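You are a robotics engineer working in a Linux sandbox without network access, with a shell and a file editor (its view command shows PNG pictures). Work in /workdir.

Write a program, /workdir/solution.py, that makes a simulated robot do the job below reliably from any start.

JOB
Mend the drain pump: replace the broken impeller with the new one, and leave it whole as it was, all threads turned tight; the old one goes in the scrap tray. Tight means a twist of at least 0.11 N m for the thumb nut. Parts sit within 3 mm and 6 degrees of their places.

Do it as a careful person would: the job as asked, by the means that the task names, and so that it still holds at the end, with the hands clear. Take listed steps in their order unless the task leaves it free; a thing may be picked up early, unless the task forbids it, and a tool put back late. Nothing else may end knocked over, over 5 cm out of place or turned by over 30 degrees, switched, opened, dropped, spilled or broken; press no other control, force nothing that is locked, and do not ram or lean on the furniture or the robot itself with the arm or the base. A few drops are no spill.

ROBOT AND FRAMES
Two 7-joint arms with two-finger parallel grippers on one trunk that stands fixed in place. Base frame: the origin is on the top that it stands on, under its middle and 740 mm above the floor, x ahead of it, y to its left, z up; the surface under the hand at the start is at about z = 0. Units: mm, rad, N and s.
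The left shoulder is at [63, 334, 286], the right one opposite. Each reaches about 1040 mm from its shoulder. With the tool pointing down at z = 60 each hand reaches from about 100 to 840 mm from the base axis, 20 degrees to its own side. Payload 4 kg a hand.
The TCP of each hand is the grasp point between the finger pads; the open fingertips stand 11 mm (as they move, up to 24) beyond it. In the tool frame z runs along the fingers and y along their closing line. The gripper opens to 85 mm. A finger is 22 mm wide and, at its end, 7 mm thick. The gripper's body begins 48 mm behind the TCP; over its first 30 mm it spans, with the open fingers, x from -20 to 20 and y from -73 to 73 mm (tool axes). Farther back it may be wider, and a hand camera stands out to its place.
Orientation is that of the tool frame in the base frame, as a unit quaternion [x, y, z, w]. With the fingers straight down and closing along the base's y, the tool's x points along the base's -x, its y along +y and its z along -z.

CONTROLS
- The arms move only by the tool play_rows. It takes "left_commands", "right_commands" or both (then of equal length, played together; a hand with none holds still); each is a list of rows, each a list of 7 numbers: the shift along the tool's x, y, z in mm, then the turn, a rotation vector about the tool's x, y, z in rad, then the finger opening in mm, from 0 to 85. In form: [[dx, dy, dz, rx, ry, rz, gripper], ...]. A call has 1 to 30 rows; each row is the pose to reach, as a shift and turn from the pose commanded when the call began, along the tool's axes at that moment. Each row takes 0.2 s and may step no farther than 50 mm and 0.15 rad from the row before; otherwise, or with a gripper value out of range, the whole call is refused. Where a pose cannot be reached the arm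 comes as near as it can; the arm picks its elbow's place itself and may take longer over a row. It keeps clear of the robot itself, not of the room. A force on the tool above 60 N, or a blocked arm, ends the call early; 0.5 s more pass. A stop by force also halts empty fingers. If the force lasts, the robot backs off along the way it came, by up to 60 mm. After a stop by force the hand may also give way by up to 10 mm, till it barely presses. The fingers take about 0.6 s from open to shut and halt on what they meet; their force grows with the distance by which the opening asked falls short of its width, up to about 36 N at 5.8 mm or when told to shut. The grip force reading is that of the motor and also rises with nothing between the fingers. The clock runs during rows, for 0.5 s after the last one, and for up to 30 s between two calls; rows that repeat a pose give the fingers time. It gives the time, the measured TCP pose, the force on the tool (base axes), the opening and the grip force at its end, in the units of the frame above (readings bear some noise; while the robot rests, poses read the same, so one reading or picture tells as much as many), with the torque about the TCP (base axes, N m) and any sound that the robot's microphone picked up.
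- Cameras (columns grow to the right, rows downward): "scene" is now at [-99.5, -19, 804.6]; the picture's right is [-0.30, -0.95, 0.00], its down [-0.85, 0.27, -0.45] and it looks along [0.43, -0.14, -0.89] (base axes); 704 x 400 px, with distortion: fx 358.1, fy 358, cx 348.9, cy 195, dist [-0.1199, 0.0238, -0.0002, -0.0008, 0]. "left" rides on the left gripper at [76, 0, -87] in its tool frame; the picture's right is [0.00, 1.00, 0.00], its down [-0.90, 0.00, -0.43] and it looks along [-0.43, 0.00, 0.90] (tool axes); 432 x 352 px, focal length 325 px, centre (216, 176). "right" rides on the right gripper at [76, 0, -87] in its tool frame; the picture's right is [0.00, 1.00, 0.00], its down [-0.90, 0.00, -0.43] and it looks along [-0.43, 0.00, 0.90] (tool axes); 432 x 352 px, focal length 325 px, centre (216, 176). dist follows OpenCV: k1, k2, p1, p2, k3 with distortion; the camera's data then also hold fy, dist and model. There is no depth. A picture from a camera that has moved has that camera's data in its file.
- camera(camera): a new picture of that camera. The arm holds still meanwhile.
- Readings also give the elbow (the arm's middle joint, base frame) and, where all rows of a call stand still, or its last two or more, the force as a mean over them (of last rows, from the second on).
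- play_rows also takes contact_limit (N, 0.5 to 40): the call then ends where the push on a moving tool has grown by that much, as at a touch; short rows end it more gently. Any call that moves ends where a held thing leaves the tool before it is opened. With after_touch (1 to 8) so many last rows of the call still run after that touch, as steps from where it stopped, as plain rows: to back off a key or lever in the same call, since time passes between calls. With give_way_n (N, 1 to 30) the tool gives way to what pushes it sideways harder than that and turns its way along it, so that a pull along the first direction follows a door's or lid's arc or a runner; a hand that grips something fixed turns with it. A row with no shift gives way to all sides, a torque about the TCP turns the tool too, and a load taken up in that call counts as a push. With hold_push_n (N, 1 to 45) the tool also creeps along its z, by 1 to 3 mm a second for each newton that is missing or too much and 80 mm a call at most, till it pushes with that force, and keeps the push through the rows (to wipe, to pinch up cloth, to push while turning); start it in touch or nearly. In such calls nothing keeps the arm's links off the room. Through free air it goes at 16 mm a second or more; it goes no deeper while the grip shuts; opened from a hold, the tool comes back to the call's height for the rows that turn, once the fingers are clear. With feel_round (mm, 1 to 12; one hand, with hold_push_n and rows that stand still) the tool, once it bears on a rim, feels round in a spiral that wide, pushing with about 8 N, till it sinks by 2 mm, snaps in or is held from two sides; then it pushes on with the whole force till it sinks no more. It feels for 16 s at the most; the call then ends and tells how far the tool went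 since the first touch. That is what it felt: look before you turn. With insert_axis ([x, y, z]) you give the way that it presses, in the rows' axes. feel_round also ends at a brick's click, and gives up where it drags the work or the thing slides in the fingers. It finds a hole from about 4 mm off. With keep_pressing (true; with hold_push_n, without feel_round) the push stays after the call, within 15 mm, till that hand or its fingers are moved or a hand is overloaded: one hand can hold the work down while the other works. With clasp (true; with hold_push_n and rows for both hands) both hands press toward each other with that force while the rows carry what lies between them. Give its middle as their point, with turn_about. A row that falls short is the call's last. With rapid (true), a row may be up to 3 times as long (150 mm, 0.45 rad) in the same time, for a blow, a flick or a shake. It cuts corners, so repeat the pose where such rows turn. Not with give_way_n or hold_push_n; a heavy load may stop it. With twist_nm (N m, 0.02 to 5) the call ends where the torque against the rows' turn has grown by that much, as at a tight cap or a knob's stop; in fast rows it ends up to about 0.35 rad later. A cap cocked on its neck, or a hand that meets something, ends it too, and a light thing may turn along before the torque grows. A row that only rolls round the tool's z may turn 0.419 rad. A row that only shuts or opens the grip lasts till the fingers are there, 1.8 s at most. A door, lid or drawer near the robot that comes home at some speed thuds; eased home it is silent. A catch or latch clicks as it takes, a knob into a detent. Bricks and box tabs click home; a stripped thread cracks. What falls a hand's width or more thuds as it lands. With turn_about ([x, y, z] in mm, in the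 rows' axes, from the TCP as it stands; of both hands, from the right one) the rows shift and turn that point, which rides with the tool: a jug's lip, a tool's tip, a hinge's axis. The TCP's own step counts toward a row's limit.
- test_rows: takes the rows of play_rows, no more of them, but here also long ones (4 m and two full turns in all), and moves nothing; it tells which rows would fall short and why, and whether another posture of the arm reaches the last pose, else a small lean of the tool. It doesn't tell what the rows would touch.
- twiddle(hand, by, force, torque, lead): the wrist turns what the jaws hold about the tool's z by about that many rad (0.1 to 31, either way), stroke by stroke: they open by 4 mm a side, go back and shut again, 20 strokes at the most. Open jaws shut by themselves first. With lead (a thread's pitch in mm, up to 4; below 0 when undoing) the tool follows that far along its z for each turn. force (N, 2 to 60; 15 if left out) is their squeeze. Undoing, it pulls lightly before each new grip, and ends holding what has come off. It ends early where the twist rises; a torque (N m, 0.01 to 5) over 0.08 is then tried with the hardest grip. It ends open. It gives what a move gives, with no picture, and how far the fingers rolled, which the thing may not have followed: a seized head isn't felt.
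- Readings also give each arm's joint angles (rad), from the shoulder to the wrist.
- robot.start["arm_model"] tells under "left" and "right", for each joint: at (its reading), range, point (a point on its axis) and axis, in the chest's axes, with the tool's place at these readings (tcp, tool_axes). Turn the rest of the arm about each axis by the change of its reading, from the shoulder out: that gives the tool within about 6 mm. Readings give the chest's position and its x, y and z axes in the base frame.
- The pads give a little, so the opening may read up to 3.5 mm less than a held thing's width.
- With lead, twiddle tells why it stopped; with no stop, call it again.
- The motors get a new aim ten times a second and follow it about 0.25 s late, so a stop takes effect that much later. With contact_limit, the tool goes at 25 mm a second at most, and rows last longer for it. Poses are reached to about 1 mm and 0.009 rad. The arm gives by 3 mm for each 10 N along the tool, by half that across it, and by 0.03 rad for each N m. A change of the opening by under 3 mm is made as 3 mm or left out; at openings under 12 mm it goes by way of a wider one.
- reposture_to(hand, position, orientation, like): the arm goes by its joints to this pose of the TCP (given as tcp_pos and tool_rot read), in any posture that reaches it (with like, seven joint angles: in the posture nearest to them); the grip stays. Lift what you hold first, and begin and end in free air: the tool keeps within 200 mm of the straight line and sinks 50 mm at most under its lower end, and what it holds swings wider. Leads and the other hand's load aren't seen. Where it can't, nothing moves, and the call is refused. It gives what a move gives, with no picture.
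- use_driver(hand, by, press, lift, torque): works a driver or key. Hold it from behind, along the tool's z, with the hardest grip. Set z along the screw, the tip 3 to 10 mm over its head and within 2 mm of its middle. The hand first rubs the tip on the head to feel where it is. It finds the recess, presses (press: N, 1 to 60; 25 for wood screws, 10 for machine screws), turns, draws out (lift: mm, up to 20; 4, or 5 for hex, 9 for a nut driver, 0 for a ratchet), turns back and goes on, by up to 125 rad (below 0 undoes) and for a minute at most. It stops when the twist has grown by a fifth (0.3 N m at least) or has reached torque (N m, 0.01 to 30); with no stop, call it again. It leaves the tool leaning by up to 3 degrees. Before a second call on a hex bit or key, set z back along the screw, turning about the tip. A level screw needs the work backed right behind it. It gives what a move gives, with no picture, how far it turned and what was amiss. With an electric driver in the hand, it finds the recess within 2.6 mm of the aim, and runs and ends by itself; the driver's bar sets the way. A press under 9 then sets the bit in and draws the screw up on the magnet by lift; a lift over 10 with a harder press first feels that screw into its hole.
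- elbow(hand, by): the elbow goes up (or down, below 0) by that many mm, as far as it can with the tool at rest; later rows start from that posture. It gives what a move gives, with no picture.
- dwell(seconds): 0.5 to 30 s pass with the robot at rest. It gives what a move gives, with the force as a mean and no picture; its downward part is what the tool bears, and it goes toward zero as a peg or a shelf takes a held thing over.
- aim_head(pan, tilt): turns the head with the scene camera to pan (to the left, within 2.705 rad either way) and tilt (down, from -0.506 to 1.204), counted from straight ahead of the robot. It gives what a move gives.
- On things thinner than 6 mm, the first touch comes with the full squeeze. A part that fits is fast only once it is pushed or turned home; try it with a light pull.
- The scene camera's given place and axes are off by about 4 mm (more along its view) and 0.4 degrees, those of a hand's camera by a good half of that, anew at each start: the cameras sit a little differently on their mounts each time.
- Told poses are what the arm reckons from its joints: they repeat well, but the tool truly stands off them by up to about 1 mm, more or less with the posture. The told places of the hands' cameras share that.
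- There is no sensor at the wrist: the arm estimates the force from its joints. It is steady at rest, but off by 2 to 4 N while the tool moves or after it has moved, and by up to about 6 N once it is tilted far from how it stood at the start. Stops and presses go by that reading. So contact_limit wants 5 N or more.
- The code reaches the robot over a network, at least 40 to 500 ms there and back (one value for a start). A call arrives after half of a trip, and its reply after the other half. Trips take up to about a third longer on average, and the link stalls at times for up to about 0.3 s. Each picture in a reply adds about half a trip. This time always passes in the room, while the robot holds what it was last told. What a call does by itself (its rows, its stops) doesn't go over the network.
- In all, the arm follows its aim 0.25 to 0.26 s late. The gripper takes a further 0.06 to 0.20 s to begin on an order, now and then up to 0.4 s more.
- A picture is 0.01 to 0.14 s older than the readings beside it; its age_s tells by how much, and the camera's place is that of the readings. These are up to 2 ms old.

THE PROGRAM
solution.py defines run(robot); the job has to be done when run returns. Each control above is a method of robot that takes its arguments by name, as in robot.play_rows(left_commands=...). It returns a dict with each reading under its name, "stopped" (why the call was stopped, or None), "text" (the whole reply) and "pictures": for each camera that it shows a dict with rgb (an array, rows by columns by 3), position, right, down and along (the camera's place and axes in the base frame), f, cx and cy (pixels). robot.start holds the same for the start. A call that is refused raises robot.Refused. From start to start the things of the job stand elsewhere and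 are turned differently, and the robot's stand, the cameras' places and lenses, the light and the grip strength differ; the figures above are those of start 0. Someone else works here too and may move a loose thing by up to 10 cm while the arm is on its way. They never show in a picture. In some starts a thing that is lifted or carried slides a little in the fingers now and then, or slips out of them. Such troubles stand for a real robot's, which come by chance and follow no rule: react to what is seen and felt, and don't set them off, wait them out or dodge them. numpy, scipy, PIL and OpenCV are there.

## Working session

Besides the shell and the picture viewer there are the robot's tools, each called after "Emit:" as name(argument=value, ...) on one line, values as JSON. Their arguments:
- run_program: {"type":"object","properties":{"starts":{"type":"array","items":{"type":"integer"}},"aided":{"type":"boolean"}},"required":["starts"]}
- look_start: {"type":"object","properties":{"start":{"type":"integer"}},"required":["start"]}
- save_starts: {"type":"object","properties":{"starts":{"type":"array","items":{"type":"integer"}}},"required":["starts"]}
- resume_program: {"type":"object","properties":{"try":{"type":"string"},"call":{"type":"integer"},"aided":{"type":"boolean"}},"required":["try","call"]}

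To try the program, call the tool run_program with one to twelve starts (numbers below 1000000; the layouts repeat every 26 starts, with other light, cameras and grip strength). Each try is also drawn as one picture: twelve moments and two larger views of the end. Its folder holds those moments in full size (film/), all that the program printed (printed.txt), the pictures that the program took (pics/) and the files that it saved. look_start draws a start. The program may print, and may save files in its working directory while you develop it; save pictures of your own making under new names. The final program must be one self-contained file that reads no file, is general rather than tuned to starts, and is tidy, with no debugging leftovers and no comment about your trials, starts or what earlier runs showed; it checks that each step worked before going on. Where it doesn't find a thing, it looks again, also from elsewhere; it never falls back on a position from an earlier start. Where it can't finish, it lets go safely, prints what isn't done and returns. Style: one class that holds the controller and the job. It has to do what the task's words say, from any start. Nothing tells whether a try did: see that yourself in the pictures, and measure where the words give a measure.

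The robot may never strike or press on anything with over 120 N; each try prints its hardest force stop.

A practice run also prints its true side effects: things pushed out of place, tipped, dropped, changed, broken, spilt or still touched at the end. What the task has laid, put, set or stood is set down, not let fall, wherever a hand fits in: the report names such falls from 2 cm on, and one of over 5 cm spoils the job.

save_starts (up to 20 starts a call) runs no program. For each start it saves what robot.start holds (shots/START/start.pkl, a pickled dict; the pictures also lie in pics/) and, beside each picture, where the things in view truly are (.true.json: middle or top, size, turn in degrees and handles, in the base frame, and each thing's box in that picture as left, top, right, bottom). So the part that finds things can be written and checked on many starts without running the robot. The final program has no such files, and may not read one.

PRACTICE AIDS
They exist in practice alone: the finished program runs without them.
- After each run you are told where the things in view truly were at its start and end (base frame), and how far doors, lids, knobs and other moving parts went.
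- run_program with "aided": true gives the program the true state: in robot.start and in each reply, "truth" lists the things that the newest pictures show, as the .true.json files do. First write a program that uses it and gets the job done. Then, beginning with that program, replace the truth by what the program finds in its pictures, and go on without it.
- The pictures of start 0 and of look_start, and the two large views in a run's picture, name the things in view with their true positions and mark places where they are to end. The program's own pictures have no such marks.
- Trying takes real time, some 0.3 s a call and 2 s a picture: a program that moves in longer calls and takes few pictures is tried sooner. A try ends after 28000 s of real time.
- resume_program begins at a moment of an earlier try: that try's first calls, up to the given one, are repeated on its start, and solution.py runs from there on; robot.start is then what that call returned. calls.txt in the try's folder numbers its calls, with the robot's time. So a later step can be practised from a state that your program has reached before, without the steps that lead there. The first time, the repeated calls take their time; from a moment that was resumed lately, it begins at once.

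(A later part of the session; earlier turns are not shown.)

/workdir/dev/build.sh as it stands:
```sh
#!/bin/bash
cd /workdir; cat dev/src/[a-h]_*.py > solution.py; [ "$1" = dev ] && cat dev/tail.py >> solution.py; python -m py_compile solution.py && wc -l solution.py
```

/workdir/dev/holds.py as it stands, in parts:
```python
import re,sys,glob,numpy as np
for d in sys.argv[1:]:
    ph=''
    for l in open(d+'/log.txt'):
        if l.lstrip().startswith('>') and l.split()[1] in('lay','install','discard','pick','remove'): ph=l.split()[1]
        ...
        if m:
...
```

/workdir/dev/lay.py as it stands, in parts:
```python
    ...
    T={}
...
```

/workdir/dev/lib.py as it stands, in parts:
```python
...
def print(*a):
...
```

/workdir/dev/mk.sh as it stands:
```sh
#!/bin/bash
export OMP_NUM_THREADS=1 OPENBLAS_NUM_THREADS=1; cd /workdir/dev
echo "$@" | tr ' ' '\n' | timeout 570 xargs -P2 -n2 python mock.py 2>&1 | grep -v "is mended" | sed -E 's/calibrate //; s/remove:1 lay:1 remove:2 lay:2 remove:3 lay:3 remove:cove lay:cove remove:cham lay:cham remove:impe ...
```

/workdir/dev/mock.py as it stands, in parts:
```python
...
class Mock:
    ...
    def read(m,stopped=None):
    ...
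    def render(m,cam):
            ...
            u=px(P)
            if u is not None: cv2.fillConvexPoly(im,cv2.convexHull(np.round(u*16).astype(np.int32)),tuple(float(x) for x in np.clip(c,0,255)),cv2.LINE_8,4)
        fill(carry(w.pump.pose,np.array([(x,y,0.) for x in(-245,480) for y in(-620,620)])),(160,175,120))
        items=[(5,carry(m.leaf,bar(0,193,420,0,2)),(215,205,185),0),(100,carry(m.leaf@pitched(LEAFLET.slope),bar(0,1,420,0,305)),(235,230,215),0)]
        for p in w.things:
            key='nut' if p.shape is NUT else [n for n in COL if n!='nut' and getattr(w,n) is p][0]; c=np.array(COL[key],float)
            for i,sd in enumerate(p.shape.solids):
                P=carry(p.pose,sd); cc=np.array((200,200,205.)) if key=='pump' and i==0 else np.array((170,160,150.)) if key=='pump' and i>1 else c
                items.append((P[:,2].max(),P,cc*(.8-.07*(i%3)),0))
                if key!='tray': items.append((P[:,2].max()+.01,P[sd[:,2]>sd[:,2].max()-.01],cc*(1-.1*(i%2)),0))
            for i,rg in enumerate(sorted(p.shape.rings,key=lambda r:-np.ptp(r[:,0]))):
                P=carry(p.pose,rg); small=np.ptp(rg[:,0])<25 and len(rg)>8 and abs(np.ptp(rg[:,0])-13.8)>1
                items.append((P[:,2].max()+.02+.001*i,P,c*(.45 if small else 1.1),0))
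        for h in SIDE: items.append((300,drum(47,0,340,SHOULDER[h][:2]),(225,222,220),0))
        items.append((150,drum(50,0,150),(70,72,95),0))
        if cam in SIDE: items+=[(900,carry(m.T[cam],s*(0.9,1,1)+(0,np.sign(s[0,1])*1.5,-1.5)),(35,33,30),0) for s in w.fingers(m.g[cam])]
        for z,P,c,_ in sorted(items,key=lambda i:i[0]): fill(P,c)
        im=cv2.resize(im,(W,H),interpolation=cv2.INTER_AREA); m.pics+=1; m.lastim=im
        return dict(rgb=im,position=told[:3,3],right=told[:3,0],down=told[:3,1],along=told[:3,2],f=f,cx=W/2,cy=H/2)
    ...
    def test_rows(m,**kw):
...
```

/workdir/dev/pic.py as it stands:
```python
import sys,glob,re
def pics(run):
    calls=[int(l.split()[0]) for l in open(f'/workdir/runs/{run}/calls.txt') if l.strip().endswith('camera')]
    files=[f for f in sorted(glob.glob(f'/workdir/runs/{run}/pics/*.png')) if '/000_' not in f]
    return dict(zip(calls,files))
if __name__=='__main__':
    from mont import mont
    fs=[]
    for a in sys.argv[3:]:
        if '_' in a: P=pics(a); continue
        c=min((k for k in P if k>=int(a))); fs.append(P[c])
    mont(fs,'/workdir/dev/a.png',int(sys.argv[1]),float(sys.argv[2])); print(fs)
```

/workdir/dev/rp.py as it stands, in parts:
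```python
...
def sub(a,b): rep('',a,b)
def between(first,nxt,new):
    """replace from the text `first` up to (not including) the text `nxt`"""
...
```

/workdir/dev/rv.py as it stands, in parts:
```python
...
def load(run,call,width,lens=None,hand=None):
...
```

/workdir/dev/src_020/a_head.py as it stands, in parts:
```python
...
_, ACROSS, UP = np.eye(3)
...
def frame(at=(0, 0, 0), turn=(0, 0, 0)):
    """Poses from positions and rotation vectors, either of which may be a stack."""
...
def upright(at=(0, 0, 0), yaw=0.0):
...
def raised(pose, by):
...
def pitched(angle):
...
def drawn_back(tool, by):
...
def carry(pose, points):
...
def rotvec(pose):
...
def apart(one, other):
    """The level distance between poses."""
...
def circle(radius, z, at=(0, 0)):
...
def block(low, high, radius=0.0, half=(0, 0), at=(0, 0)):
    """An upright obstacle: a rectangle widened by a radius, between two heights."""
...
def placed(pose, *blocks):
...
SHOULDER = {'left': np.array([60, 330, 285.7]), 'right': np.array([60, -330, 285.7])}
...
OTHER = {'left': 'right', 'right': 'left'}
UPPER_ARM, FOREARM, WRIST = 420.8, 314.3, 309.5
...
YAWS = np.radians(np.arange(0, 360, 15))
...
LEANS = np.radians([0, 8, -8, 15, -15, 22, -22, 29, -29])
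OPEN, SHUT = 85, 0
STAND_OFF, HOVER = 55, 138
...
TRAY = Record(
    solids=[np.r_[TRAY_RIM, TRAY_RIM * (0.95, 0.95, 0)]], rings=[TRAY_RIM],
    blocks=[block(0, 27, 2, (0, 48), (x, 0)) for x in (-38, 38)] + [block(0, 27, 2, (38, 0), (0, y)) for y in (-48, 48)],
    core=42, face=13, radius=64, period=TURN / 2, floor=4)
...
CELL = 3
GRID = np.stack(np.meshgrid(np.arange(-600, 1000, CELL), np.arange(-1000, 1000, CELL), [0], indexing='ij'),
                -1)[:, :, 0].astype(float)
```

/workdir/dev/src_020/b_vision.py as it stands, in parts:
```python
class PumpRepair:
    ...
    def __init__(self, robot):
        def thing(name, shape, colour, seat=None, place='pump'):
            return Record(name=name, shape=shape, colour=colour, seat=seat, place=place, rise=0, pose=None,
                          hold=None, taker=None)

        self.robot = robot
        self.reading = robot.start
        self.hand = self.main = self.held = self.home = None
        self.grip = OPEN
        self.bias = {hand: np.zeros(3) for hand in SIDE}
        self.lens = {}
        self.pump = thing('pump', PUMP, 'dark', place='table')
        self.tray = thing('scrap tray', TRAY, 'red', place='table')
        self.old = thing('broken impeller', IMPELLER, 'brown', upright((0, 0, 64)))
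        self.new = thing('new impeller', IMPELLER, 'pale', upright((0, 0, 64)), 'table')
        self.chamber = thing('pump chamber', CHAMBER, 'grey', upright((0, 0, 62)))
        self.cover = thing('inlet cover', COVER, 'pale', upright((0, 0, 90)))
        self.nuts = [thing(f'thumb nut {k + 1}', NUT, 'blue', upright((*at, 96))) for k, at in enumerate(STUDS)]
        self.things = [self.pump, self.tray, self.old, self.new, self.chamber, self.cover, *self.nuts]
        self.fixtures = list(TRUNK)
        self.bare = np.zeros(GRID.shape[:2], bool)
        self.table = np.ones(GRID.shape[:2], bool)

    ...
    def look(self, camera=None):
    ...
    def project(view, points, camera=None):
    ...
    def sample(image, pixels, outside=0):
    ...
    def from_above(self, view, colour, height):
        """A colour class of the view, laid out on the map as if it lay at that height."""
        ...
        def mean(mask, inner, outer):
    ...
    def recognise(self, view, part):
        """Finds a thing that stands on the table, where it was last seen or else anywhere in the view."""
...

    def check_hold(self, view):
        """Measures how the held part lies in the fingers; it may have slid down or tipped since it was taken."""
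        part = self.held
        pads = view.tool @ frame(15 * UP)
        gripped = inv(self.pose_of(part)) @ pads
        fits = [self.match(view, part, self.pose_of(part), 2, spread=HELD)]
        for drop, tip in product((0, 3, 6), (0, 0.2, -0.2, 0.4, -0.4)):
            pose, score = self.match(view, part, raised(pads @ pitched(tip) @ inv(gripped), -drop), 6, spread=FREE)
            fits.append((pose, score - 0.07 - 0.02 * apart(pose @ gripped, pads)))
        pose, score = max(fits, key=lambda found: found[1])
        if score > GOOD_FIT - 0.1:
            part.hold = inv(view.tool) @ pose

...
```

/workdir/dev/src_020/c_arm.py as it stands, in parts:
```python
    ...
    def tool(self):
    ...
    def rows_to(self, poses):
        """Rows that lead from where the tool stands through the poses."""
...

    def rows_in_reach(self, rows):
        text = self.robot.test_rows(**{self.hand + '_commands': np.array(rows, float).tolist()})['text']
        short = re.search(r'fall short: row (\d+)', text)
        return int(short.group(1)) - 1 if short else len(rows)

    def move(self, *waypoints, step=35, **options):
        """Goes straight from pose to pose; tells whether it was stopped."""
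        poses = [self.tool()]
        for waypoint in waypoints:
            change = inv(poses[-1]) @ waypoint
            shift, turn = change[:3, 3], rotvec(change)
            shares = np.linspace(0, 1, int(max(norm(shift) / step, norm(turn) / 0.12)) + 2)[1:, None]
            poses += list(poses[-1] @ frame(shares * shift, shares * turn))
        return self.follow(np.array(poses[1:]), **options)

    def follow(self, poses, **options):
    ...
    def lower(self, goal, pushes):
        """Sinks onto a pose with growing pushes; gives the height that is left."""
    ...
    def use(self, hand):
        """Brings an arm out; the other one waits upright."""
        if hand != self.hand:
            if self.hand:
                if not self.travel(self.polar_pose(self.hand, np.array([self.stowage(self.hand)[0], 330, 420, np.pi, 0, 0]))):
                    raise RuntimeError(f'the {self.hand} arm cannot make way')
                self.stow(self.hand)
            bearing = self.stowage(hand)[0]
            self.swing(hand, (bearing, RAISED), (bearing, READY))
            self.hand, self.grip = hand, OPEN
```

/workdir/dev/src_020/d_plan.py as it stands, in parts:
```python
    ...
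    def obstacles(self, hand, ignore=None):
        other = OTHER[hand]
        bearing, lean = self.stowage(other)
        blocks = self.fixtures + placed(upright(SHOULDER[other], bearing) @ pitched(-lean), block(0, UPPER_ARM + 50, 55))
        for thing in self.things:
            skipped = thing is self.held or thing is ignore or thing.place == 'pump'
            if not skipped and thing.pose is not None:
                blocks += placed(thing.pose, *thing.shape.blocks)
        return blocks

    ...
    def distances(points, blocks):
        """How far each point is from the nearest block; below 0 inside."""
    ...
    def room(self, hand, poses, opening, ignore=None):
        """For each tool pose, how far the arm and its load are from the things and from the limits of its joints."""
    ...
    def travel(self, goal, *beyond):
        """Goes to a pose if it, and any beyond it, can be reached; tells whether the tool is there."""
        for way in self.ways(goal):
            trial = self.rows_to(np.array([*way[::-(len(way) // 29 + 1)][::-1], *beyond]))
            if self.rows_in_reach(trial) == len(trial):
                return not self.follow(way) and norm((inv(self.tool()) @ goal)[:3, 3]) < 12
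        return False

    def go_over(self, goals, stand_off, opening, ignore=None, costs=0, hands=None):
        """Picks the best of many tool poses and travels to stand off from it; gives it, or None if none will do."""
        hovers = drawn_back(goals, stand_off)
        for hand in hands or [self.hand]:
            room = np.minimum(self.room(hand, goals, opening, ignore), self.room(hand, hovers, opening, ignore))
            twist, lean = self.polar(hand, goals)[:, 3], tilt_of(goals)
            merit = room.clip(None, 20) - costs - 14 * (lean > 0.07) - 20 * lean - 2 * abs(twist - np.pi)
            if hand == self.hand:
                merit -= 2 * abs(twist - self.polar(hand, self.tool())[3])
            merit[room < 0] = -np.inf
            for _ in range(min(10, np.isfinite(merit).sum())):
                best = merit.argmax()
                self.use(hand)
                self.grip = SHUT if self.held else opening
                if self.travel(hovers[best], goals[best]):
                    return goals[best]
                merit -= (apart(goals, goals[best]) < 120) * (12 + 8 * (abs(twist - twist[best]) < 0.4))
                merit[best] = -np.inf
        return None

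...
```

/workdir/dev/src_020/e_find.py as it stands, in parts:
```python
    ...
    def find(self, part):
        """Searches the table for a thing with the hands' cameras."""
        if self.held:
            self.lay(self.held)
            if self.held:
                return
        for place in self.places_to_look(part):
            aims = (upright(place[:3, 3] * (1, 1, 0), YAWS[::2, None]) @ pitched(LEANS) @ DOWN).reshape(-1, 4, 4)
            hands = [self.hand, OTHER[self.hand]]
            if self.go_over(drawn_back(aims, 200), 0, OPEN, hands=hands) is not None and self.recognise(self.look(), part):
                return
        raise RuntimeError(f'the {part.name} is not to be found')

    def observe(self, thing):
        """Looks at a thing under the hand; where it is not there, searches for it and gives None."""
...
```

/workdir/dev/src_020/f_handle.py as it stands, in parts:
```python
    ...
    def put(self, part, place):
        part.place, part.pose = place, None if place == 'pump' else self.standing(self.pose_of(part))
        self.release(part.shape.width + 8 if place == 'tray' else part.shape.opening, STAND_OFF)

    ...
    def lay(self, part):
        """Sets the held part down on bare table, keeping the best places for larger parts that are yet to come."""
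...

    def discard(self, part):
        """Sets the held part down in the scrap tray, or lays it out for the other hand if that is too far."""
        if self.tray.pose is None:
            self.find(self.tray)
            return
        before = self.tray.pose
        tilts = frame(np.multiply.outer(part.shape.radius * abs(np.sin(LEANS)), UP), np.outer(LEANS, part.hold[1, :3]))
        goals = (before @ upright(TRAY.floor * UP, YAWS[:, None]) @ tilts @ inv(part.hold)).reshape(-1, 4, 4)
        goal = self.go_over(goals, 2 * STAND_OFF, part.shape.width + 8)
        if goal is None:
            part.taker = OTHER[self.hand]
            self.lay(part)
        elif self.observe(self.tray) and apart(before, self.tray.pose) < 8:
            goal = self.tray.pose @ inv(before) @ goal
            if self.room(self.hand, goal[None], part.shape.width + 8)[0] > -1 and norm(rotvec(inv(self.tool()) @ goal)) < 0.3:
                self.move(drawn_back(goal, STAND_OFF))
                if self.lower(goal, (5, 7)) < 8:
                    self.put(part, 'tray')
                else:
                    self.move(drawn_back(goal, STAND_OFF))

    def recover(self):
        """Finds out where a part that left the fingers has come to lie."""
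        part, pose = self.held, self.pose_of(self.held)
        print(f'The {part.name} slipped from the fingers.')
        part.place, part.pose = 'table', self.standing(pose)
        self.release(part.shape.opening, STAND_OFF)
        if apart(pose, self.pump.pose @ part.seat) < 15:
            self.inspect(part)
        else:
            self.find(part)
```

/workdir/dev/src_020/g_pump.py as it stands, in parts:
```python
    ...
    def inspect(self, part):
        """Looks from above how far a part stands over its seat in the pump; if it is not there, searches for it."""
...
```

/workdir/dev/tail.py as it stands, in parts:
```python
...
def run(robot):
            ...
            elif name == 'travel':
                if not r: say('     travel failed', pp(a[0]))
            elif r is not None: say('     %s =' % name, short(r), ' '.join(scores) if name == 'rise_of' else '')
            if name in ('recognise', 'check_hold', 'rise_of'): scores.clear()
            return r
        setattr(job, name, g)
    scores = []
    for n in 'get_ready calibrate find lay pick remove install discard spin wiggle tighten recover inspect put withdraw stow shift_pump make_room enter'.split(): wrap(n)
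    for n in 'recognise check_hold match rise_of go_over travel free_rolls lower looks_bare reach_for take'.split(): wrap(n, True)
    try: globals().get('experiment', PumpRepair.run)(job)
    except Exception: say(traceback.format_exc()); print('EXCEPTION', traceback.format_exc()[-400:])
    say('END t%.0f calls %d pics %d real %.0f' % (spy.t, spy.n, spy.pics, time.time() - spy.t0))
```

```bash
cd /workdir; for s in 0 8 9 13 2 19 5 25; do echo "== $s: $(grep -c '> remove' runs/020_start$s/log.txt) removes, $(grep -c '> install' runs/020_start$s/log.txt) installs, $(grep -c '> lay' runs/020_start$s/log.txt) lays, $(grep -c '> pick' runs/020_start$s/log.txt) picks, $(grep -c '> find' runs/020_start$s/log.txt) finds, $(grep -c '> tighten' runs/020_start$s/log.txt) tightens, $(grep -c 'travel failed' runs/020_start$s/log.txt) travel fails"; grep -E "tighten =|rise_of|enter =|spin = False|END" runs/020_start$s/log.txt | sed -E 's/ +/ /g' | tr '\n' ';'; echo; done; python dev/holds.py runs/020_start* | tail -40
```

```text
== 0: 6 removes, 6 installs, 5 lays, 7 picks, 0 finds, 5 tightens, 0 travel fails
 enter = True ; rise_of = -0.20 0.58; enter = True ; rise_of = 0.40 0.76; enter = True ; rise_of = 0.15 0.72; enter = True ; rise_of = 0.15 0.58; enter = True ; rise_of = 0.49 0.56; enter = True ; rise_of = 0.06 0.58; tighten = 2.51 ; tighten = 1.30 ; tighten = 1.85 ; tighten = 0.10 ; tighten = 0.19 ;END t1278 calls 504 pics 89 real 3118;
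== 8: 6 removes, 6 installs, 5 lays, 9 picks, 0 finds, 5 tightens, 0 travel fails
 enter = True ; rise_of = 0.55 0.54; enter = True ; rise_of = 0.32 0.74; enter = True ; rise_of = 0.29 0.74; enter = True ; rise_of = -0.01 0.56; enter = True ; rise_of = -0.16 0.55; enter = True ; rise_of = 0.00 0.55; tighten = 2.72 ; tighten = 1.52 ; tighten = 1.95 ; tighten = 0.10 ; tighten = 0.16 ;END t1348 calls 536 pics 94 real 3450;
== 9: 6 removes, 7 installs, 6 lays, 8 picks, 0 finds, 5 tightens, 3 travel fails
 enter = True ; rise_of = -0.19 0.62; enter = True ; rise_of = -0.08 0.74; enter = True ; rise_of = 0.07 0.72; enter = True ; rise_of = -0.01 0.57; enter = True ; rise_of = 0.49 0.53; enter = True ; rise_of = 0.03 0.59; tighten = 2.51 ; tighten = 1.67 ; tighten = 2.08 ; tighten = 0.10 ; tighten = 0.21 ;END t1422 calls 526 pics 91 real 3355;
== 13: 6 removes, 7 installs, 6 lays, 8 picks, 0 finds, 5 tightens, 0 travel fails
 enter = True ; rise_of = -0.26 0.55; enter = True ; rise_of = 0.40 0.75; enter = True ; rise_of = -0.13 0.73; enter = True ; rise_of = 0.21 0.52; enter = True ; rise_of = 0.49 0.54; enter = True ; rise_of = -0.15 0.53; tighten = 2.60 ; tighten = 1.30 ; tighten = 1.67 ; tighten = 0.19 ; tighten = 0.21 ;END t1429 calls 521 pics 89 real 3267;
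== 2: 7 removes, 7 installs, 6 lays, 8 picks, 0 finds, 5 tightens, 0 travel fails
 rise_of = 0.23 0.76; enter = True ; rise_of = -0.10 0.64; enter = True ; rise_of = 0.29 0.75; enter = True ; rise_of = -0.28 0.74; enter = True ; rise_of = 0.11 0.58; enter = True ; rise_of = -1.70 0.53; enter = True ; rise_of = 0.40 0.57; tighten = 2.72 ; tighten = 1.67 ; tighten = 1.75 ; tighten = 0.10 ; tighten = 0.10 ;END t1279 calls 504 pics 86 real 3296;
== 19: 6 removes, 7 installs, 6 lays, 9 picks, 2 finds, 5 tightens, 0 travel fails
 enter = True ; rise_of = 0.50 0.62; enter = True ; rise_of = 0.10 0.73; enter = True ; rise_of = 0.30 0.77; enter = True ; rise_of = -0.07 0.58; enter = True ; rise_of = 0.02 0.56; enter = True ; rise_of = -0.17 0.60; tighten = 2.51 ; tighten = 1.67 ; tighten = 1.85 ; tighten = 0.10 ; tighten = 0.10 ;END t1378 calls 515 pics 84 real 3302;
== 5: 6 removes, 7 installs, 6 lays, 8 picks, 0 finds, 5 tightens, 0 travel fails
 enter = True ; rise_of = 0.42 0.62; enter = True ; rise_of = -0.02 0.72; enter = True ; rise_of = -0.08 0.76; enter = True ; rise_of = 0.09 0.57; enter = True ; rise_of = 0.47 0.55; enter = True ; rise_of = 0.12 0.55; tighten = 2.51 ; tighten = 1.52 ; tighten = 1.76 ; tighten = 0.10 ; tighten = 0.10 ;END t1436 calls 511 pics 84 real 3317;
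== 25: 6 removes, 8 installs, 6 lays, 8 picks, 0 finds, 5 tightens, 1 travel fails
 enter = True ; rise_of = 0.25 0.50; enter = True ; rise_of = 0.70 0.76; enter = True ; rise_of = 0.63 0.74; enter = True ; rise_of = 1.39 0.58; enter = True ; rise_of = -0.18 0.53; enter = True ; rise_of = -0.65 0.60; tighten = 2.51 ; tighten = 1.30 ; tighten = 1.67 ; tighten = 0.10 ; tighten = 0.21 ;END t1255 calls 499 pics 83 real 2992;
020_start19 install pump chamber hold [ 0.2  0.1 38.8] t 0.9 err [-0.4  0.8  0.5] 0.54 0.61 0.34 0.29 0.15 0.19 0.61 0.39 0.38 0.16 0.23 0.61 0.29 0.31 0.18 0.22
020_start19 install thumb nut 3 hold [-0.3 -0.1 27.8] t 0.5 err [ 0.1  0.6 -0.1] 0.45 0.47 0.40 0.32 0.40 0.37 0.49 0.40 0.36 0.37 0.39 0.48 0.39 0.37 0.16 0.36
020_start19 install thumb nut 2 hold [-0.2 -0.1 28. ] t 0.2 err [-0.5  1.1 -0.3] 0.43 0.47 0.34 0.36 0.34 0.39 0.50 0.38 0.38 0.31 0.38 0.47 0.37 0.38 0.25 0.36
020_start2 discard broken impeller hold [-0.2 -0.3 24.3] t 0.0 err [0.5 0.8 0.2] 0.43 0.46 0.30 0.45 0.30 0.25 0.45 0.45 0.32 0.30 0.24 0.45 0.45 0.34 0.30 0.22
020_start2 lay new impeller hold [-3.5 -0.2 26.3] t 22.4 err [-0.5  0.7  1.1] 0.66 0.66 0.66 0.51 0.36 0.38 0.65 0.65 0.60 0.36 0.42 0.66 0.65 0.65 0.36 0.44
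020_start2 install new impeller hold [-0.1 -0.3 27.2] t 0.6 err [ 0.5  0.8 -0.2] 0.44 0.56 0.36 0.55 0.35 0.24 0.56 0.56 0.56 0.38 0.19 0.56 0.56 0.34 0.38 0.18
020_start2 install inlet cover hold [-0.5 -0.3 43.3] t 0.7 err [-0.4  0.3  1.4] 0.52 0.73 0.35 0.58 0.24 0.41 0.73 0.57 0.57 0.26 0.40 0.73 0.57 0.57 0.29 0.38
020_start2 install thumb nut 3 hold [ 0.3 -0.4 28.3] t 0.0 err [0.3 0.8 0. ] 0.45 0.47 0.40 0.42 0.36 0.42 0.49 0.41 0.40 0.29 0.42 0.47 0.40 0.41 0.15 0.38
020_start2 install thumb nut 3 hold [ 0.3 -0.4 28.3] t 0.0 err [0.4 0.4 0.2] 0.40 0.43 0.31 0.32 0.30 0.35 0.43 0.30 0.34 0.19 0.32 0.39 0.31 0.32 0.15 0.28
020_start2 install thumb nut 3 hold [ 0.3 -0.4 28.3] t 0.2 err [-0.3  1.2  0.1] 0.42 0.43 0.34 0.35 0.33 0.35 0.44 0.35 0.36 0.20 0.33 0.42 0.34 0.34 0.26 0.32
020_start2 install thumb nut 2 hold [ 0.5 -0.4 27.8] t 0.3 err [ 0.7 -0.3  0.6] 0.40 0.44 0.32 0.33 0.29 0.33 0.43 0.32 0.34 0.15 0.32 0.42 0.32 0.32 0.27 0.30
020_start2 install thumb nut 2 hold [ 0.4 -0.4 27.8] t 0.0 err [0.6 0.3 0.9] 0.36 0.42 0.31 0.29 0.32 0.29 0.43 0.34 0.31 0.31 0.29 0.40 0.32 0.30 0.16 0.29
020_start2 install thumb nut 1 hold [-0.3 -0.4 28. ] t 0.6 err [0.9 0.  0.7] 0.44 0.49 0.41 0.39 0.36 0.38 0.47 0.41 0.41 0.18 0.38 0.47 0.36 0.39 0.14 0.36
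020_start25 discard broken impeller hold [ 1.5 -0.  23.6] t 0.0 err [2.5 1.9 5.8] 0.35 0.40 0.39 0.37 0.28 0.21 0.40 0.38 0.39 0.31 0.21 0.41 0.38 0.32 0.34 0.24
020_start25 discard broken impeller hold [ 1.4 -0.  23.6] t 0.0 err [0.2 0.1 5.5] 0.42 0.46 0.32 0.46 0.33 0.18 0.46 0.44 0.36 0.34 0.12 0.46 0.43 0.35 0.36 0.24
020_start25 install new impeller hold [ 0.6 -0.3 26.9] t 0.5 err [ 0.7  0.  -0.2] 0.44 0.52 0.28 0.52 0.21 0.32 0.52 0.53 0.39 0.33 0.35 0.53 0.52 0.40 0.33 0.35
020_start25 install pump chamber hold [-1.7  0.2 40.3] t 3.9 err [ 1.1 -0.4  5.3] 0.52 0.62 0.40 0.48 0.13 0.35 0.62 0.36 0.48 0.13 0.33 0.62 0.23 0.58 0.16 0.29
020_start25 lay pump chamber hold [-1.8  0.1 40.3] t 4.0 err [ 0.2 -0.2  1.5] 0.64 0.64 0.32 0.42 0.23 0.25 0.64 0.25 0.32 0.22 0.28 0.64 0.27 0.38 0.23 0.29
020_start25 install thumb nut 1 hold [ 0.5 -0.  27.8] t 0.7 err [0.  0.6 0. ] 0.50 0.52 0.45 0.39 0.44 0.44 0.54 0.44 0.44 0.44 0.45 0.56 0.46 0.45 0.35 0.45
020_start3 lay inlet cover hold [-0.3  0.3 42. ] t 0.7 err [-0.7  0.9  0.8] 0.53 0.61 0.30 0.40 0.28 0.30 0.61 0.46 0.44 0.39 0.29 0.61 0.49 0.43 0.41 0.27
020_start3 discard broken impeller hold [-0.1 -0.  25.9] t 0.3 err [ 3.7  0.4 10.4] 0.39 0.47 0.23 0.47 0.25 0.22 0.48 0.34 0.35 0.33 0.27 0.48 0.34 0.35 0.32 0.24
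020_start3 discard broken impeller hold [-0.1  0.  25.9] t 0.0 err [2.5 0.3 6.8] 0.42 0.42 0.36 0.36 0.34 0.21 0.42 0.35 0.34 0.34 0.25 0.42 0.30 0.33 0.28 0.26
020_start5 discard broken impeller hold [ 1.5 -0.1 23. ] t 0.0 err [-1.2 -1.3  2.1] 0.32 0.37 0.21 0.33 0.19 0.24 0.38 0.31 0.29 0.21 0.22 0.38 0.32 0.30 0.23 0.21
020_start5 discard broken impeller hold [ 1.8  0.1 23. ] t 0.0 err [-1.5 -2.   1.7] 0.35 0.42 0.34 0.43 0.28 0.19 0.43 0.38 0.29 0.30 0.24 0.43 0.37 0.30 0.31 0.15
020_start5 lay new impeller hold [-0.5  0.1 24.6] t 8.3 err [-0.8 -0.4  1.2] 0.55 0.55 0.55 0.54 0.33 0.31 0.55 0.54 0.37 0.33 0.32 0.55 0.54 0.37 0.33 0.20
020_start5 install new impeller hold [ 1.4  0.  23.2] t 0.7 err [ 0.1 -1.8  1.3] 0.55 0.56 0.56 0.56 0.39 0.35 0.56 0.56 0.40 0.39 0.40 0.56 0.56 0.42 0.35 0.25
020_start5 install new impeller hold [ 1.5  0.  23.2] t 0.7 err [ 0.1 -1.3  2. ] 0.60 0.62 0.62 0.62 0.42 0.35 0.63 0.62 0.43 0.42 0.36 0.62 0.63 0.43 0.34 0.21
020_start5 install new impeller hold [ 1.5  0.  23.2] t 0.9 err [ 0.4 -2.2  1.8] 0.60 0.62 0.63 0.62 0.42 0.33 0.63 0.63 0.43 0.42 0.34 0.63 0.62 0.44 0.43 0.42
020_start5 install thumb nut 3 hold [ 0.3 -0.1 29.3] t 0.1 err [ 0.1 -1.5  2.9] 0.42 0.39 0.39 0.39 0.40 0.40 0.49 0.42 0.41 0.39 0.42 0.51 0.42 0.40 0.36 0.42
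020_start5 install thumb nut 3 hold [ 0.5 -0.1 29.3] t 0.7 err [ 0.4 -2.   2.7] 0.36 0.43 0.31 0.28 0.30 0.32 0.44 0.34 0.29 0.22 0.33 0.44 0.31 0.35 0.18 0.33
020_start5 install thumb nut 2 hold [ 0.2 -0.1 28.3] t 1.0 err [ 0.  -0.4 -0.1] 0.46 0.48 0.40 0.38 0.39 0.39 0.49 0.41 0.39 0.40 0.40 0.51 0.40 0.40 0.19 0.40
020_start8 lay thumb nut 1 hold [ 0.4 -0.  29.8] t 0.1 err [-0.1  1.  -0.4] 0.52 0.57 0.48 0.40 0.45 0.46 0.58 0.46 0.44 0.42 0.46 0.57 0.45 0.47 0.25 0.43
020_start8 discard broken impeller hold [ 1.6  0.1 24.3] t 0.0 err [0.4 4.5 8.7] 0.35 0.38 0.32 0.37 0.23 0.19 0.38 0.32 0.29 0.26 0.19 0.38 0.33 0.29 0.27 0.21
020_start8 discard broken impeller hold [ 1.8  0.  24.4] t 0.7 err [-2.8  5.4 15.8] 0.43 0.44 0.34 0.39 0.28 0.25 0.45 0.39 0.35 0.30 0.23 0.44 0.40 0.30 0.30 0.25
020_start8 install pump chamber hold [ 0.7 -0.1 38.8] t 0.5 err [1.6 2.2 1.6] 0.51 0.54 0.24 0.28 0.17 0.25 0.55 0.27 0.29 0.19 0.21 0.55 0.25 0.26 0.21 0.19
020_start8 install thumb nut 3 hold [-0.7 -0.2 28.3] t 0.5 err [0.4 1.  0.4] 0.51 0.57 0.49 0.46 0.47 0.49 0.57 0.51 0.48 0.44 0.49 0.58 0.49 0.49 0.26 0.49
020_start8 install thumb nut 2 hold [-0.9 -0.2 28.4] t 0.6 err [0.  0.8 0. ] 0.44 0.40 0.43 0.38 0.43 0.40 0.53 0.45 0.41 0.41 0.41 0.54 0.44 0.41 0.40 0.40
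020_start9 discard broken impeller hold [ 0.7 -0.  23.3] t 0.6 err [ 1.8 -1.   1.9] 0.38 0.44 0.34 0.33 0.34 0.27 0.44 0.35 0.35 0.34 0.27 0.44 0.34 0.36 0.33 0.23
020_start9 discard broken impeller hold [ 0.6  0.  23.3] t 0.6 err [ 1.9 -0.7  1.9] 0.42 0.45 0.45 0.38 0.26 0.31 0.46 0.45 0.38 0.27 0.30 0.46 0.36 0.38 0.29 0.30
020_start9 lay new impeller hold [ 1.   0.  25.4] t 8.1 err [ 0.8 -0.7 -0.3] 0.52 0.53 0.53 0.53 0.31 0.28 0.53 0.36 0.33 0.31 0.28 0.53 0.40 0.33 0.32 0.26
```

```bash
cd /workdir/dev; cat rv.py; cat > t13.py <<'E'
from rv import *
import glob,re
for run in sorted(glob.glob('/workdir/runs/020_start*')+glob.glob('/workdir/runs/018_start*')):
    L=open(run+'/log.txt').read().split('\n'); r=run.split('/')[-1]; last=None
    for i,l in enumerate(L):
        if 'rec scrap tray True' in l: last=i
    if last is None: continue
    cam=[x for x in L[:last] if 'camera' in x][-1]; n=int(re.search(r'#(\d+)',cam).group(1))
    hold=[x for x in L[:last] if 'hold broken' in x][-1]
    f=lambda s:[float(v) for v in re.findall(r'-?\d+\.\d',s)]
    t=f(L[last])[:4]; h=f(hold.split(' at ')[1])[:4]
    j,view=load(r,n,40)[:2]
    g=np.stack(np.meshgrid(np.arange(-30,31,2),np.arange(-40,41,2),[8]),-1).reshape(-1,3)
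    px=j.project(view,carry(upright(t[:3],np.radians(t[3])),g))
    own=j.project(view,carry(upright(h[:3]),np.r_[circle(17,7),circle(13,7),circle(9,7)]))
    far=norm(px-own.mean(0),axis=1)>75
    print(r,n,'tray brown %.2f red %.2f'%tuple(j.sample(view.colours[c],px[far]).mean() for c in('brown','red')),'impeller brown %.2f red %.2f'%tuple(j.sample(view.colours[c],own).mean() for c in('brown','red')))
E
python t13.py
```

```text
"""replay pictures of a run offline"""
from tv import *
from pic import pics
def load(run,call,width,lens=None,hand=None):
    P=pics(run); f=P[min(k for k in P if k>=call)]; d=json.load(open(f[:-4]+'.json')); d['rgb']=cv2.imread(f)[...,::-1]
    cam=f[:-4].split('_')[-1]
    st=pickle.load(open('/workdir/shots/0/start.pkl','rb')); j=PumpRepair(Record(start=dict(st))); j.hand=j.main=cam
    txt=open(f'/workdir/runs/{run}/log.txt').read(); m=re.search(r'lens \[(.*?)\] \[(.*?)\]',txt)
    if m and cam!='scene': j.lens[cam]=frame(np.array(m.group(1).split(),float),np.array(m.group(2).split(),float)/1000)
    j.reading[cam+'_gripper_width']=width
    v=j.develop(d,cam)
    if cam!='scene': j.reading[cam+'_tcp_pos']=v.tool[:3,3]; j.reading[cam+'_tool_rot']=Rotation.from_matrix(v.tool[:3,:3]).as_quat()
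    return j,v
def pp(T): return '(%.1f %.1f %.1f y%.1f t%.1f)'%(*T[:3,3],np.degrees(yaw_of(T)),np.degrees(tilt_of(T)))
018_start0 196 tray brown 0.00 red 0.78 impeller brown 0.93 red 0.00
018_start1 181 tray brown 0.00 red 0.99 impeller brown 0.91 red 0.00
018_start11 179 tray brown 0.00 red 0.68 impeller brown 0.91 red 0.00
018_start13 250 tray brown 0.00 red 0.88 impeller brown 0.92 red 0.00
018_start15 165 tray brown 0.00 red 0.87 impeller brown 0.85 red 0.02
018_start21 173 tray brown 0.00 red 0.94 impeller brown 0.89 red 0.05
018_start5 177 tray brown 0.00 red 0.88 impeller brown 0.94 red 0.00
018_start7 159 tray brown 0.00 red 0.85 impeller brown 0.84 red 0.03
018_start8 197 tray brown 0.00 red 0.91 impeller brown 0.85 red 0.02
020_start0 229 tray brown 0.00 red 0.77 impeller brown 0.94 red 0.00
020_start13 224 tray brown 0.00 red 0.88 impeller brown 0.92 red 0.00
020_start18 232 tray brown 0.00 red 0.78 impeller brown 0.76 red 0.01
020_start19 224 tray brown 0.00 red 0.75 impeller brown 0.85 red 0.01
020_start2 240 tray brown 0.00 red 0.77 impeller brown 0.86 red 0.01
020_start25 232 tray brown 0.00 red 0.78 impeller brown 0.97 red 0.00
020_start3 206 tray brown 0.00 red 0.82 impeller brown 0.61 red 0.00
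020_start5 233 tray brown 0.00 red 0.88 impeller brown 0.95 red 0.00
020_start8 243 tray brown 0.00 red 0.91 impeller brown 0.88 red 0.01
020_start9 230 tray brown 0.00 red 0.76 impeller brown 0.94 red 0.00
```

```bash
cd /workdir/dev; cat > t14.py <<'E'
from rv import *
for n in 239,242:
    j,v=load('020_start18',n,54)
    im=v.image.copy(); im[v.colours['brown']]=(255,255,0); cv2.imwrite(f'b{n}.png',np.hstack([v.image,im])[...,::-1])
cv2.imwrite('a.png',np.vstack([cv2.imread(f'b{n}.png') for n in (239,242)]))
E
python t14.py; cat > e2.py <<'E'
from rp import *
sub("""        blocks = self.fixtures + placed(upright(SHOULDER[other], bearing) @ pitched(-lean), block(0, UPPER_ARM + 50, 55))
""","""        shoulder = upright(SHOULDER[other], bearing)
        blocks = self.fixtures + placed(shoulder, block(-55, 55, 46, (0, 28)))
        blocks += placed(shoulder @ pitched(-lean), block(0, UPPER_ARM + 50, 55))
""")
between("    def rows_in_reach(self, rows):","    def move(self, *waypoints","""    def rehearse(self, rows):
        return self.robot.test_rows(**{self.hand + '_commands': np.array(rows, float).tolist()})['text']

    def rows_in_reach(self, rows):
        short = re.search(r'fall short: row (\\d+)', self.rehearse(rows))
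        return int(short.group(1)) - 1 if short else len(rows)

""")
sub("""            if self.rows_in_reach(trial) == len(trial):
                return not self.follow(way) and norm((inv(self.tool()) @ goal)[:3, 3]) < 12
        return False
""","""            if self.rows_in_reach(trial) == len(trial):
                self.trail = way[:-1]
                return not self.follow(way) and norm((inv(self.tool()) @ goal)[:3, 3]) < 12
        return self.back_out() and self.travel(goal, *beyond)

    def back_out(self):
        \"\"\"Retraces the last way a little if the robot's own body keeps the hand from rising; tells whether it did.\"\"\"
        rising = self.rows_to(raised(self.tool(), np.linspace(0, max(220 - self.tool()[2, 3], 0), 6)))
        if not len(self.trail) or 'would meet' not in self.rehearse(rising):
            return False
        steps, self.trail = self.trail[:-3:-1], self.trail[:-2]
        return not self.move(*steps, contact_limit=8)
""")
sub("""            if hand == self.hand:
                merit -= 2""","""            merit -= 12 * (self.room(hand, raised(hovers, (200 - hovers[:, 2, 3]).clip(0)), opening, ignore) < 0)
            if hand == self.hand:
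                merit -= 2""")
sub("""        self.grip = OPEN
        self.bias""","""        self.grip, self.trail = OPEN, []
        self.bias""")
sub("self.hand, self.grip = hand, OPEN","self.hand, self.grip, self.trail = hand, OPEN, []")
sub("part.shape.width + 8 if place == 'tray'","part.shape.width + 6 if place == 'tray'")
between("    def discard(self, part):","    def recover(self):","""    def discard(self, part):
        \"\"\"Sets the held part down in the scrap tray, or lays it out for the other hand if that is too far.\"\"\"
        if self.tray.pose is None:
            self.find(self.tray)
            return
        before, span = self.tray.pose, part.shape.width + 16
        tilts = frame(np.multiply.outer(part.shape.radius * abs(np.sin(LEANS)), UP), np.outer(LEANS, part.hold[1, :3]))
        goals = (before @ upright(TRAY.floor * UP, YAWS[:, None]) @ tilts @ inv(part.hold)).reshape(-1, 4, 4)
        goal = self.go_over(goals, 2 * STAND_OFF, span)
        if goal is None:
            part.taker = OTHER[self.hand]
            self.lay(part)
        elif self.observe(self.tray) and apart(before, self.tray.pose) < 8:
            goal = self.tray.pose @ inv(before) @ goal
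            if self.room(self.hand, goal[None], span)[0] > -1 and norm(rotvec(inv(self.tool()) @ goal)) < 0.3:
                self.move(drawn_back(goal, STAND_OFF))
                if self.lower(goal, (5, 7)) < 8:
                    self.put(part, 'tray')
                    part.place = 'tray' if self.lies_in_tray(part) else 'table'
                else:
                    self.move(drawn_back(goal, STAND_OFF))

    def lies_in_tray(self, part):
        view = self.look()
        inside = self.distances(GRID + UP, placed(self.tray.pose, block(0, 2, 0, (34, 44)))) < 0
        return (inside & self.from_above(view, part.colour, TRAY.face)).sum() * CELL ** 2 > 300

""")
sub("""            self.inspect(part)
        else:
            self.find(part)
""","""            self.inspect(part)
        elif part is self.old and self.tray.pose is not None and self.lies_in_tray(part):
            part.place = 'tray'
        else:
            self.find(part)
""")
E
python e2.py; sed -i "s/lower looks_bare reach_for take/lower looks_bare reach_for take back_out lies_in_tray/" tail.py; ./mk.sh 12 3 11 18 0 8 5 7
```

```text
Stopped: the broken impeller is not to be found. 
11 FAIL sim 897 real 62 calls 234 pics 77 minroom 4 lean 0 ('left', array([729., 209., 200.]), 866) arcs [264, 132, 264] [] 
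    use:right .. discard discard pick find use:left use:right use:left use:right
Stopped: the left arm cannot make way. 
12 FAIL sim 861 real 63 calls 221 pics 79 minroom 9 lean 0 ('left', array([570., -34., 200.]), 854) arcs [264, 264, 141] [] 
    use:left shift_pump:[ 0. 28.] .. discard discard pick find use:right use:left use:right
Stopped: the left arm cannot make way. 
18 FAIL sim 872 real 74 calls 222 pics 77 minroom 25 lean 0 ('left', array([530., 377., 193.]), 851) arcs [264, 264, 136] [] 
    use:right .. discard lay pick use:left discard discard pick find use:right
Stopped: the broken impeller is not to be found. 
3 FAIL sim 937 real 75 calls 238 pics 86 minroom 8 lean 0 ('right', array([ 549., -445.,  199.]), 931) arcs [264, 264, 264] [] 
    use:left .. discard discard discard pick use:right find use:left use:right use:left use:right
Stopped: the broken impeller is not to be found. 
0 FAIL sim 833 real 62 calls 214 pics 82 minroom 14 lean 0 ('right', array([ 578., -575.,  175.]), 825) arcs [264, 264, 141] [] 
    use:left shift_pump:[ 0. 28.] .. discard pick find use:right
Stopped: the broken impeller is not to be found. 
5 FAIL sim 895 real 67 calls 228 pics 79 minroom 22 lean 0 ('right', array([410., 117., 185.]), 751) arcs [264, 136, 264] [] 
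    use:left .. discard discard pick find use:right use:left use:right
Stopped: the broken impeller is not to be found. 
8 FAIL sim 920 real 66 calls 237 pics 83 minroom 16 lean 0 ('left', array([406., 466., 200.]), 891) arcs [264, 156, 264] [] 
    use:right shift_pump:[ 20. -12.] .. discard lay pick use:left discard discard pick find use:right use:left
Stopped: the broken impeller is not to be found. 
7 FAIL sim 830 real 64 calls 204 pics 81 minroom 13 lean 0 ('right', array([ 579., -229.,  175.]), 817) arcs [264, 264, 264] [] 
    use:left .. discard discard pick find use:right use:left use:right[ WARN:0@0.293] global loadsave.cpp:1063 imwrite_ Unsupported depth image for selected encoder is fallbacked to CV_8U.
```

View /workdir/dev/a.png

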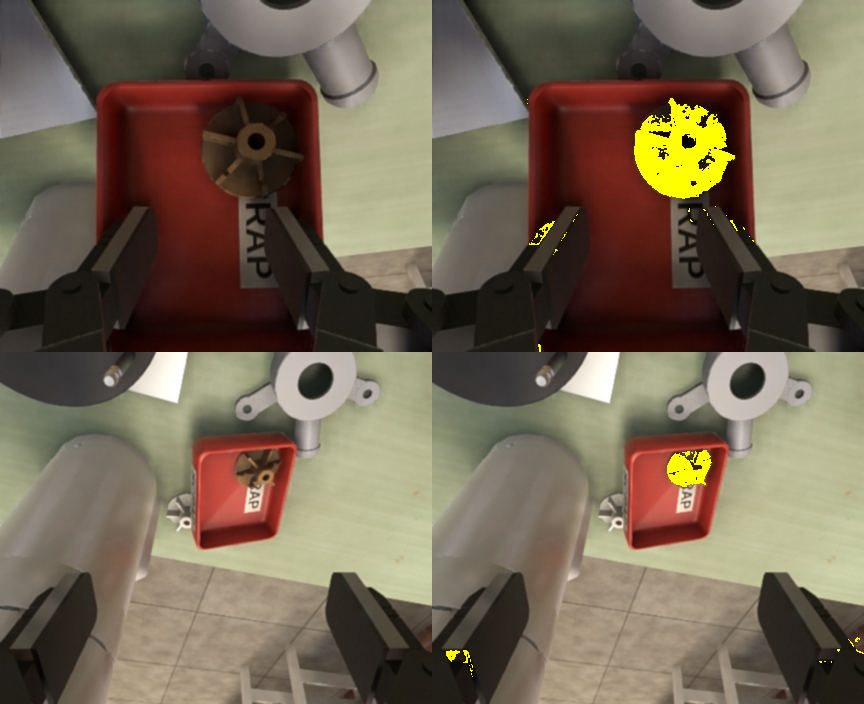

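```bash
cd /workdir/dev; cat > e3.py <<'E'
from rp import *
sub("""                    part.place = 'tray' if self.lies_in_tray(part) else 'table'
""","""                    if not self.lies_in_tray(self.look(), part):
                        self.find(part)
""")
between("    def lies_in_tray(self, part):","    def recover(self):","")
sub("""        elif part is self.old and self.tray.pose is not None and self.lies_in_tray(part):
            part.place = 'tray'
""","")
sub("""            hands = [self.hand, OTHER[self.hand]]
            if self.go_over(drawn_back(aims, 200), 0, OPEN, hands=hands) is not None and self.recognise(self.look(), part):
                return
""","""            if self.go_over(drawn_back(aims, 200), 0, OPEN, hands=[self.hand, OTHER[self.hand]]) is not None:
                view = self.look()
                part.place = 'tray' if self.lies_in_tray(view, part) else 'table'
                if part.place == 'tray' or self.recognise(view, part):
                    return
""")
sub("""    def check_hold(self, view):""","""    def lies_in_tray(self, view, part):
        if part is not self.old or self.tray.pose is None:
            return False
        inside = self.distances(GRID + UP, placed(self.tray.pose, block(0, 2, 0, (34, 44)))) < 0
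        return (inside & self.from_above(view, part.colour, TRAY.face)).sum() * CELL ** 2 > 300

    def check_hold(self, view):""")
E
python e3.py; python - <<'E'
s=open('/workdir/dev/mock.py').read()
s=s.replace("items.append((P[:,2].max(),P,cc*(.8-.07*(i%3)),0))","items.append((P[:,2].max()*(key!='tray')+1e-3,P,cc*(.8-.07*(i%3)),0))").replace("items.append((P[:,2].max()+.02+.001*i,P,","items.append((P[:,2].max()*(key!='tray')+.02+.001*i,P,")
open('/workdir/dev/mock.py','w').write(s)
E
./mk.sh 12 3 11 18 0 8 5 7
```

```text
Stopped: the broken impeller did not get to the tray. 
12 FAIL sim 940 real 70 calls 265 pics 88 minroom 31 lean 0  arcs [264, 264, 141] [] 
    use:left shift_pump:[ 0. 28.] .. discard discard find pick discard find pick discard find pick discard find pick discard find pick discard find pick discard find pick discard find pick discard find pick discard find pick discard find pick lay
Stopped: the broken impeller did not get to the tray. 
11 FAIL sim 1114 real 71 calls 323 pics 86 minroom 31 lean 22  arcs [264, 132, 264] [] 
    use:right .. discard discard find pick discard find pick discard find pick use:left discard find pick use:right discard find pick discard find pick use:left discard find pick use:right discard find pick discard find pick use:left discard find pick use:right discard find pick use:left lay
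Stopped: the broken impeller did not get to the tray. 
3 FAIL sim 894 real 60 calls 241 pics 83 minroom 50 lean 15  arcs [264, 264, 264] [] 
    use:left .. discard discard discard find pick discard find pick discard find pick discard find pick discard find pick discard find pick discard find pick discard find pick discard find pick discard find pick discard find
Stopped: the broken impeller did not get to the tray. 
18 FAIL sim 953 real 66 calls 271 pics 84 minroom 48 lean 0  arcs [264, 264, 136] [] 
    use:right .. discard lay pick use:left discard discard find pick discard find pick discard find pick discard find pick discard find pick discard find pick discard find pick discard find pick discard find pick discard find pick lay
Stopped: the broken impeller did not get to the tray. 
0 FAIL sim 935 real 61 calls 265 pics 89 minroom 45 lean 0  arcs [264, 264, 141] [] 
    use:left shift_pump:[ 0. 28.] .. discard find pick discard find pick discard find pick discard find pick discard find pick discard find pick discard find pick discard find pick discard find pick discard find pick discard find pick discard find
Stopped: the broken impeller did not get to the tray. 
5 FAIL sim 933 real 64 calls 263 pics 86 minroom 28 lean 0  arcs [264, 136, 264] [] 
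    use:left .. discard discard find pick discard find pick discard find pick discard find pick discard find pick discard find pick discard find pick discard find pick discard find pick discard find pick discard find pick lay
Stopped: the broken impeller did not get to the tray. 
8 FAIL sim 856 real 60 calls 231 pics 76 minroom 30 lean 15  arcs [264, 156, 264] [] 
    use:right shift_pump:[ 20. -12.] .. discard lay pick use:left discard discard find pick discard find pick discard find pick discard find pick discard find pick discard find pick find pick find pick find pick find pick find pick find pick find pick find pick find
Stopped: the broken impeller did not get to the tray. 
7 FAIL sim 918 real 71 calls 243 pics 84 minroom 49 lean 22  arcs [264, 264, 264] [] 
    use:left .. discard discard find pick discard find pick discard find pick discard find pick discard find pick discard find pick discard find pick discard find pick discard find pick discard find pick discard find pick lay
```

```bash
cd /workdir/dev; python - <<'E'
from rp import *
sub("block(0, 2, 0, (34, 44))","block(0, 2, 4, (30, 40))")
E
./mk.sh 12 3 11 18 0 8 5 7
```

```text
11 OK sim 1408 real 55 calls 340 pics 81 minroom 31 lean 0  arcs [264, 132, 264] [] 
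    use:right .. discard discard pick pick install .. shift_pump:[ 0. -0.]
12 OK sim 1493 real 63 calls 365 pics 87 minroom 31 lean 22  arcs [264, 264, 141] [] 
    use:left shift_pump:[ 0. 28.] .. discard discard pick use:right pick install lay pick use:left install .. shift_pump:[  0. -28.]
18 OK sim 1485 real 72 calls 371 pics 85 minroom 38 lean 22  arcs [264, 264, 136] ['743 out of reach right [ 36.89 229.81  32.69]', '743 out of reach right [ 35.69 232.14  26.19]', '744 out of reach right [ 35.98 232.01  26.08]'] 
    use:right .. discard lay pick use:left discard discard pick use:right pick install lay pick install .. shift_pump:[-0. -0.]
3 OK sim 1375 real 65 calls 316 pics 80 minroom 36 lean 29  arcs [264, 264, 264] [] 
    use:left .. discard discard discard pick pick install lay pick install .. shift_pump:[ 0. -0.]
0 OK sim 1409 real 58 calls 343 pics 84 minroom 44 lean 0  arcs [264, 264, 141] [] 
    use:left shift_pump:[ 0. 28.] .. discard pick pick install .. shift_pump:[ -0. -28.]
5 OK sim 1419 real 61 calls 346 pics 83 minroom 26 lean 15  arcs [264, 136, 264] [] 
    use:left .. discard discard pick pick install lay pick install .. shift_pump:[ 0. -0.]
8 OK sim 1453 real 64 calls 357 pics 86 minroom 30 lean 0  arcs [264, 156, 264] [] 
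    use:right shift_pump:[ 20. -12.] .. discard lay pick use:left discard discard pick use:right pick install .. shift_pump:[-20.  12.]
7 OK sim 1340 real 60 calls 307 pics 78 minroom 54 lean 29  arcs [264, 264, 264] [] 
    use:left .. discard discard pick install lay pick install .. shift_pump:[ 0. -0.]
```

```bash
cd /workdir/dev; ./build.sh dev; rm -rf src_021; cp -r src src_021
```

```text
1326 solution.py
```

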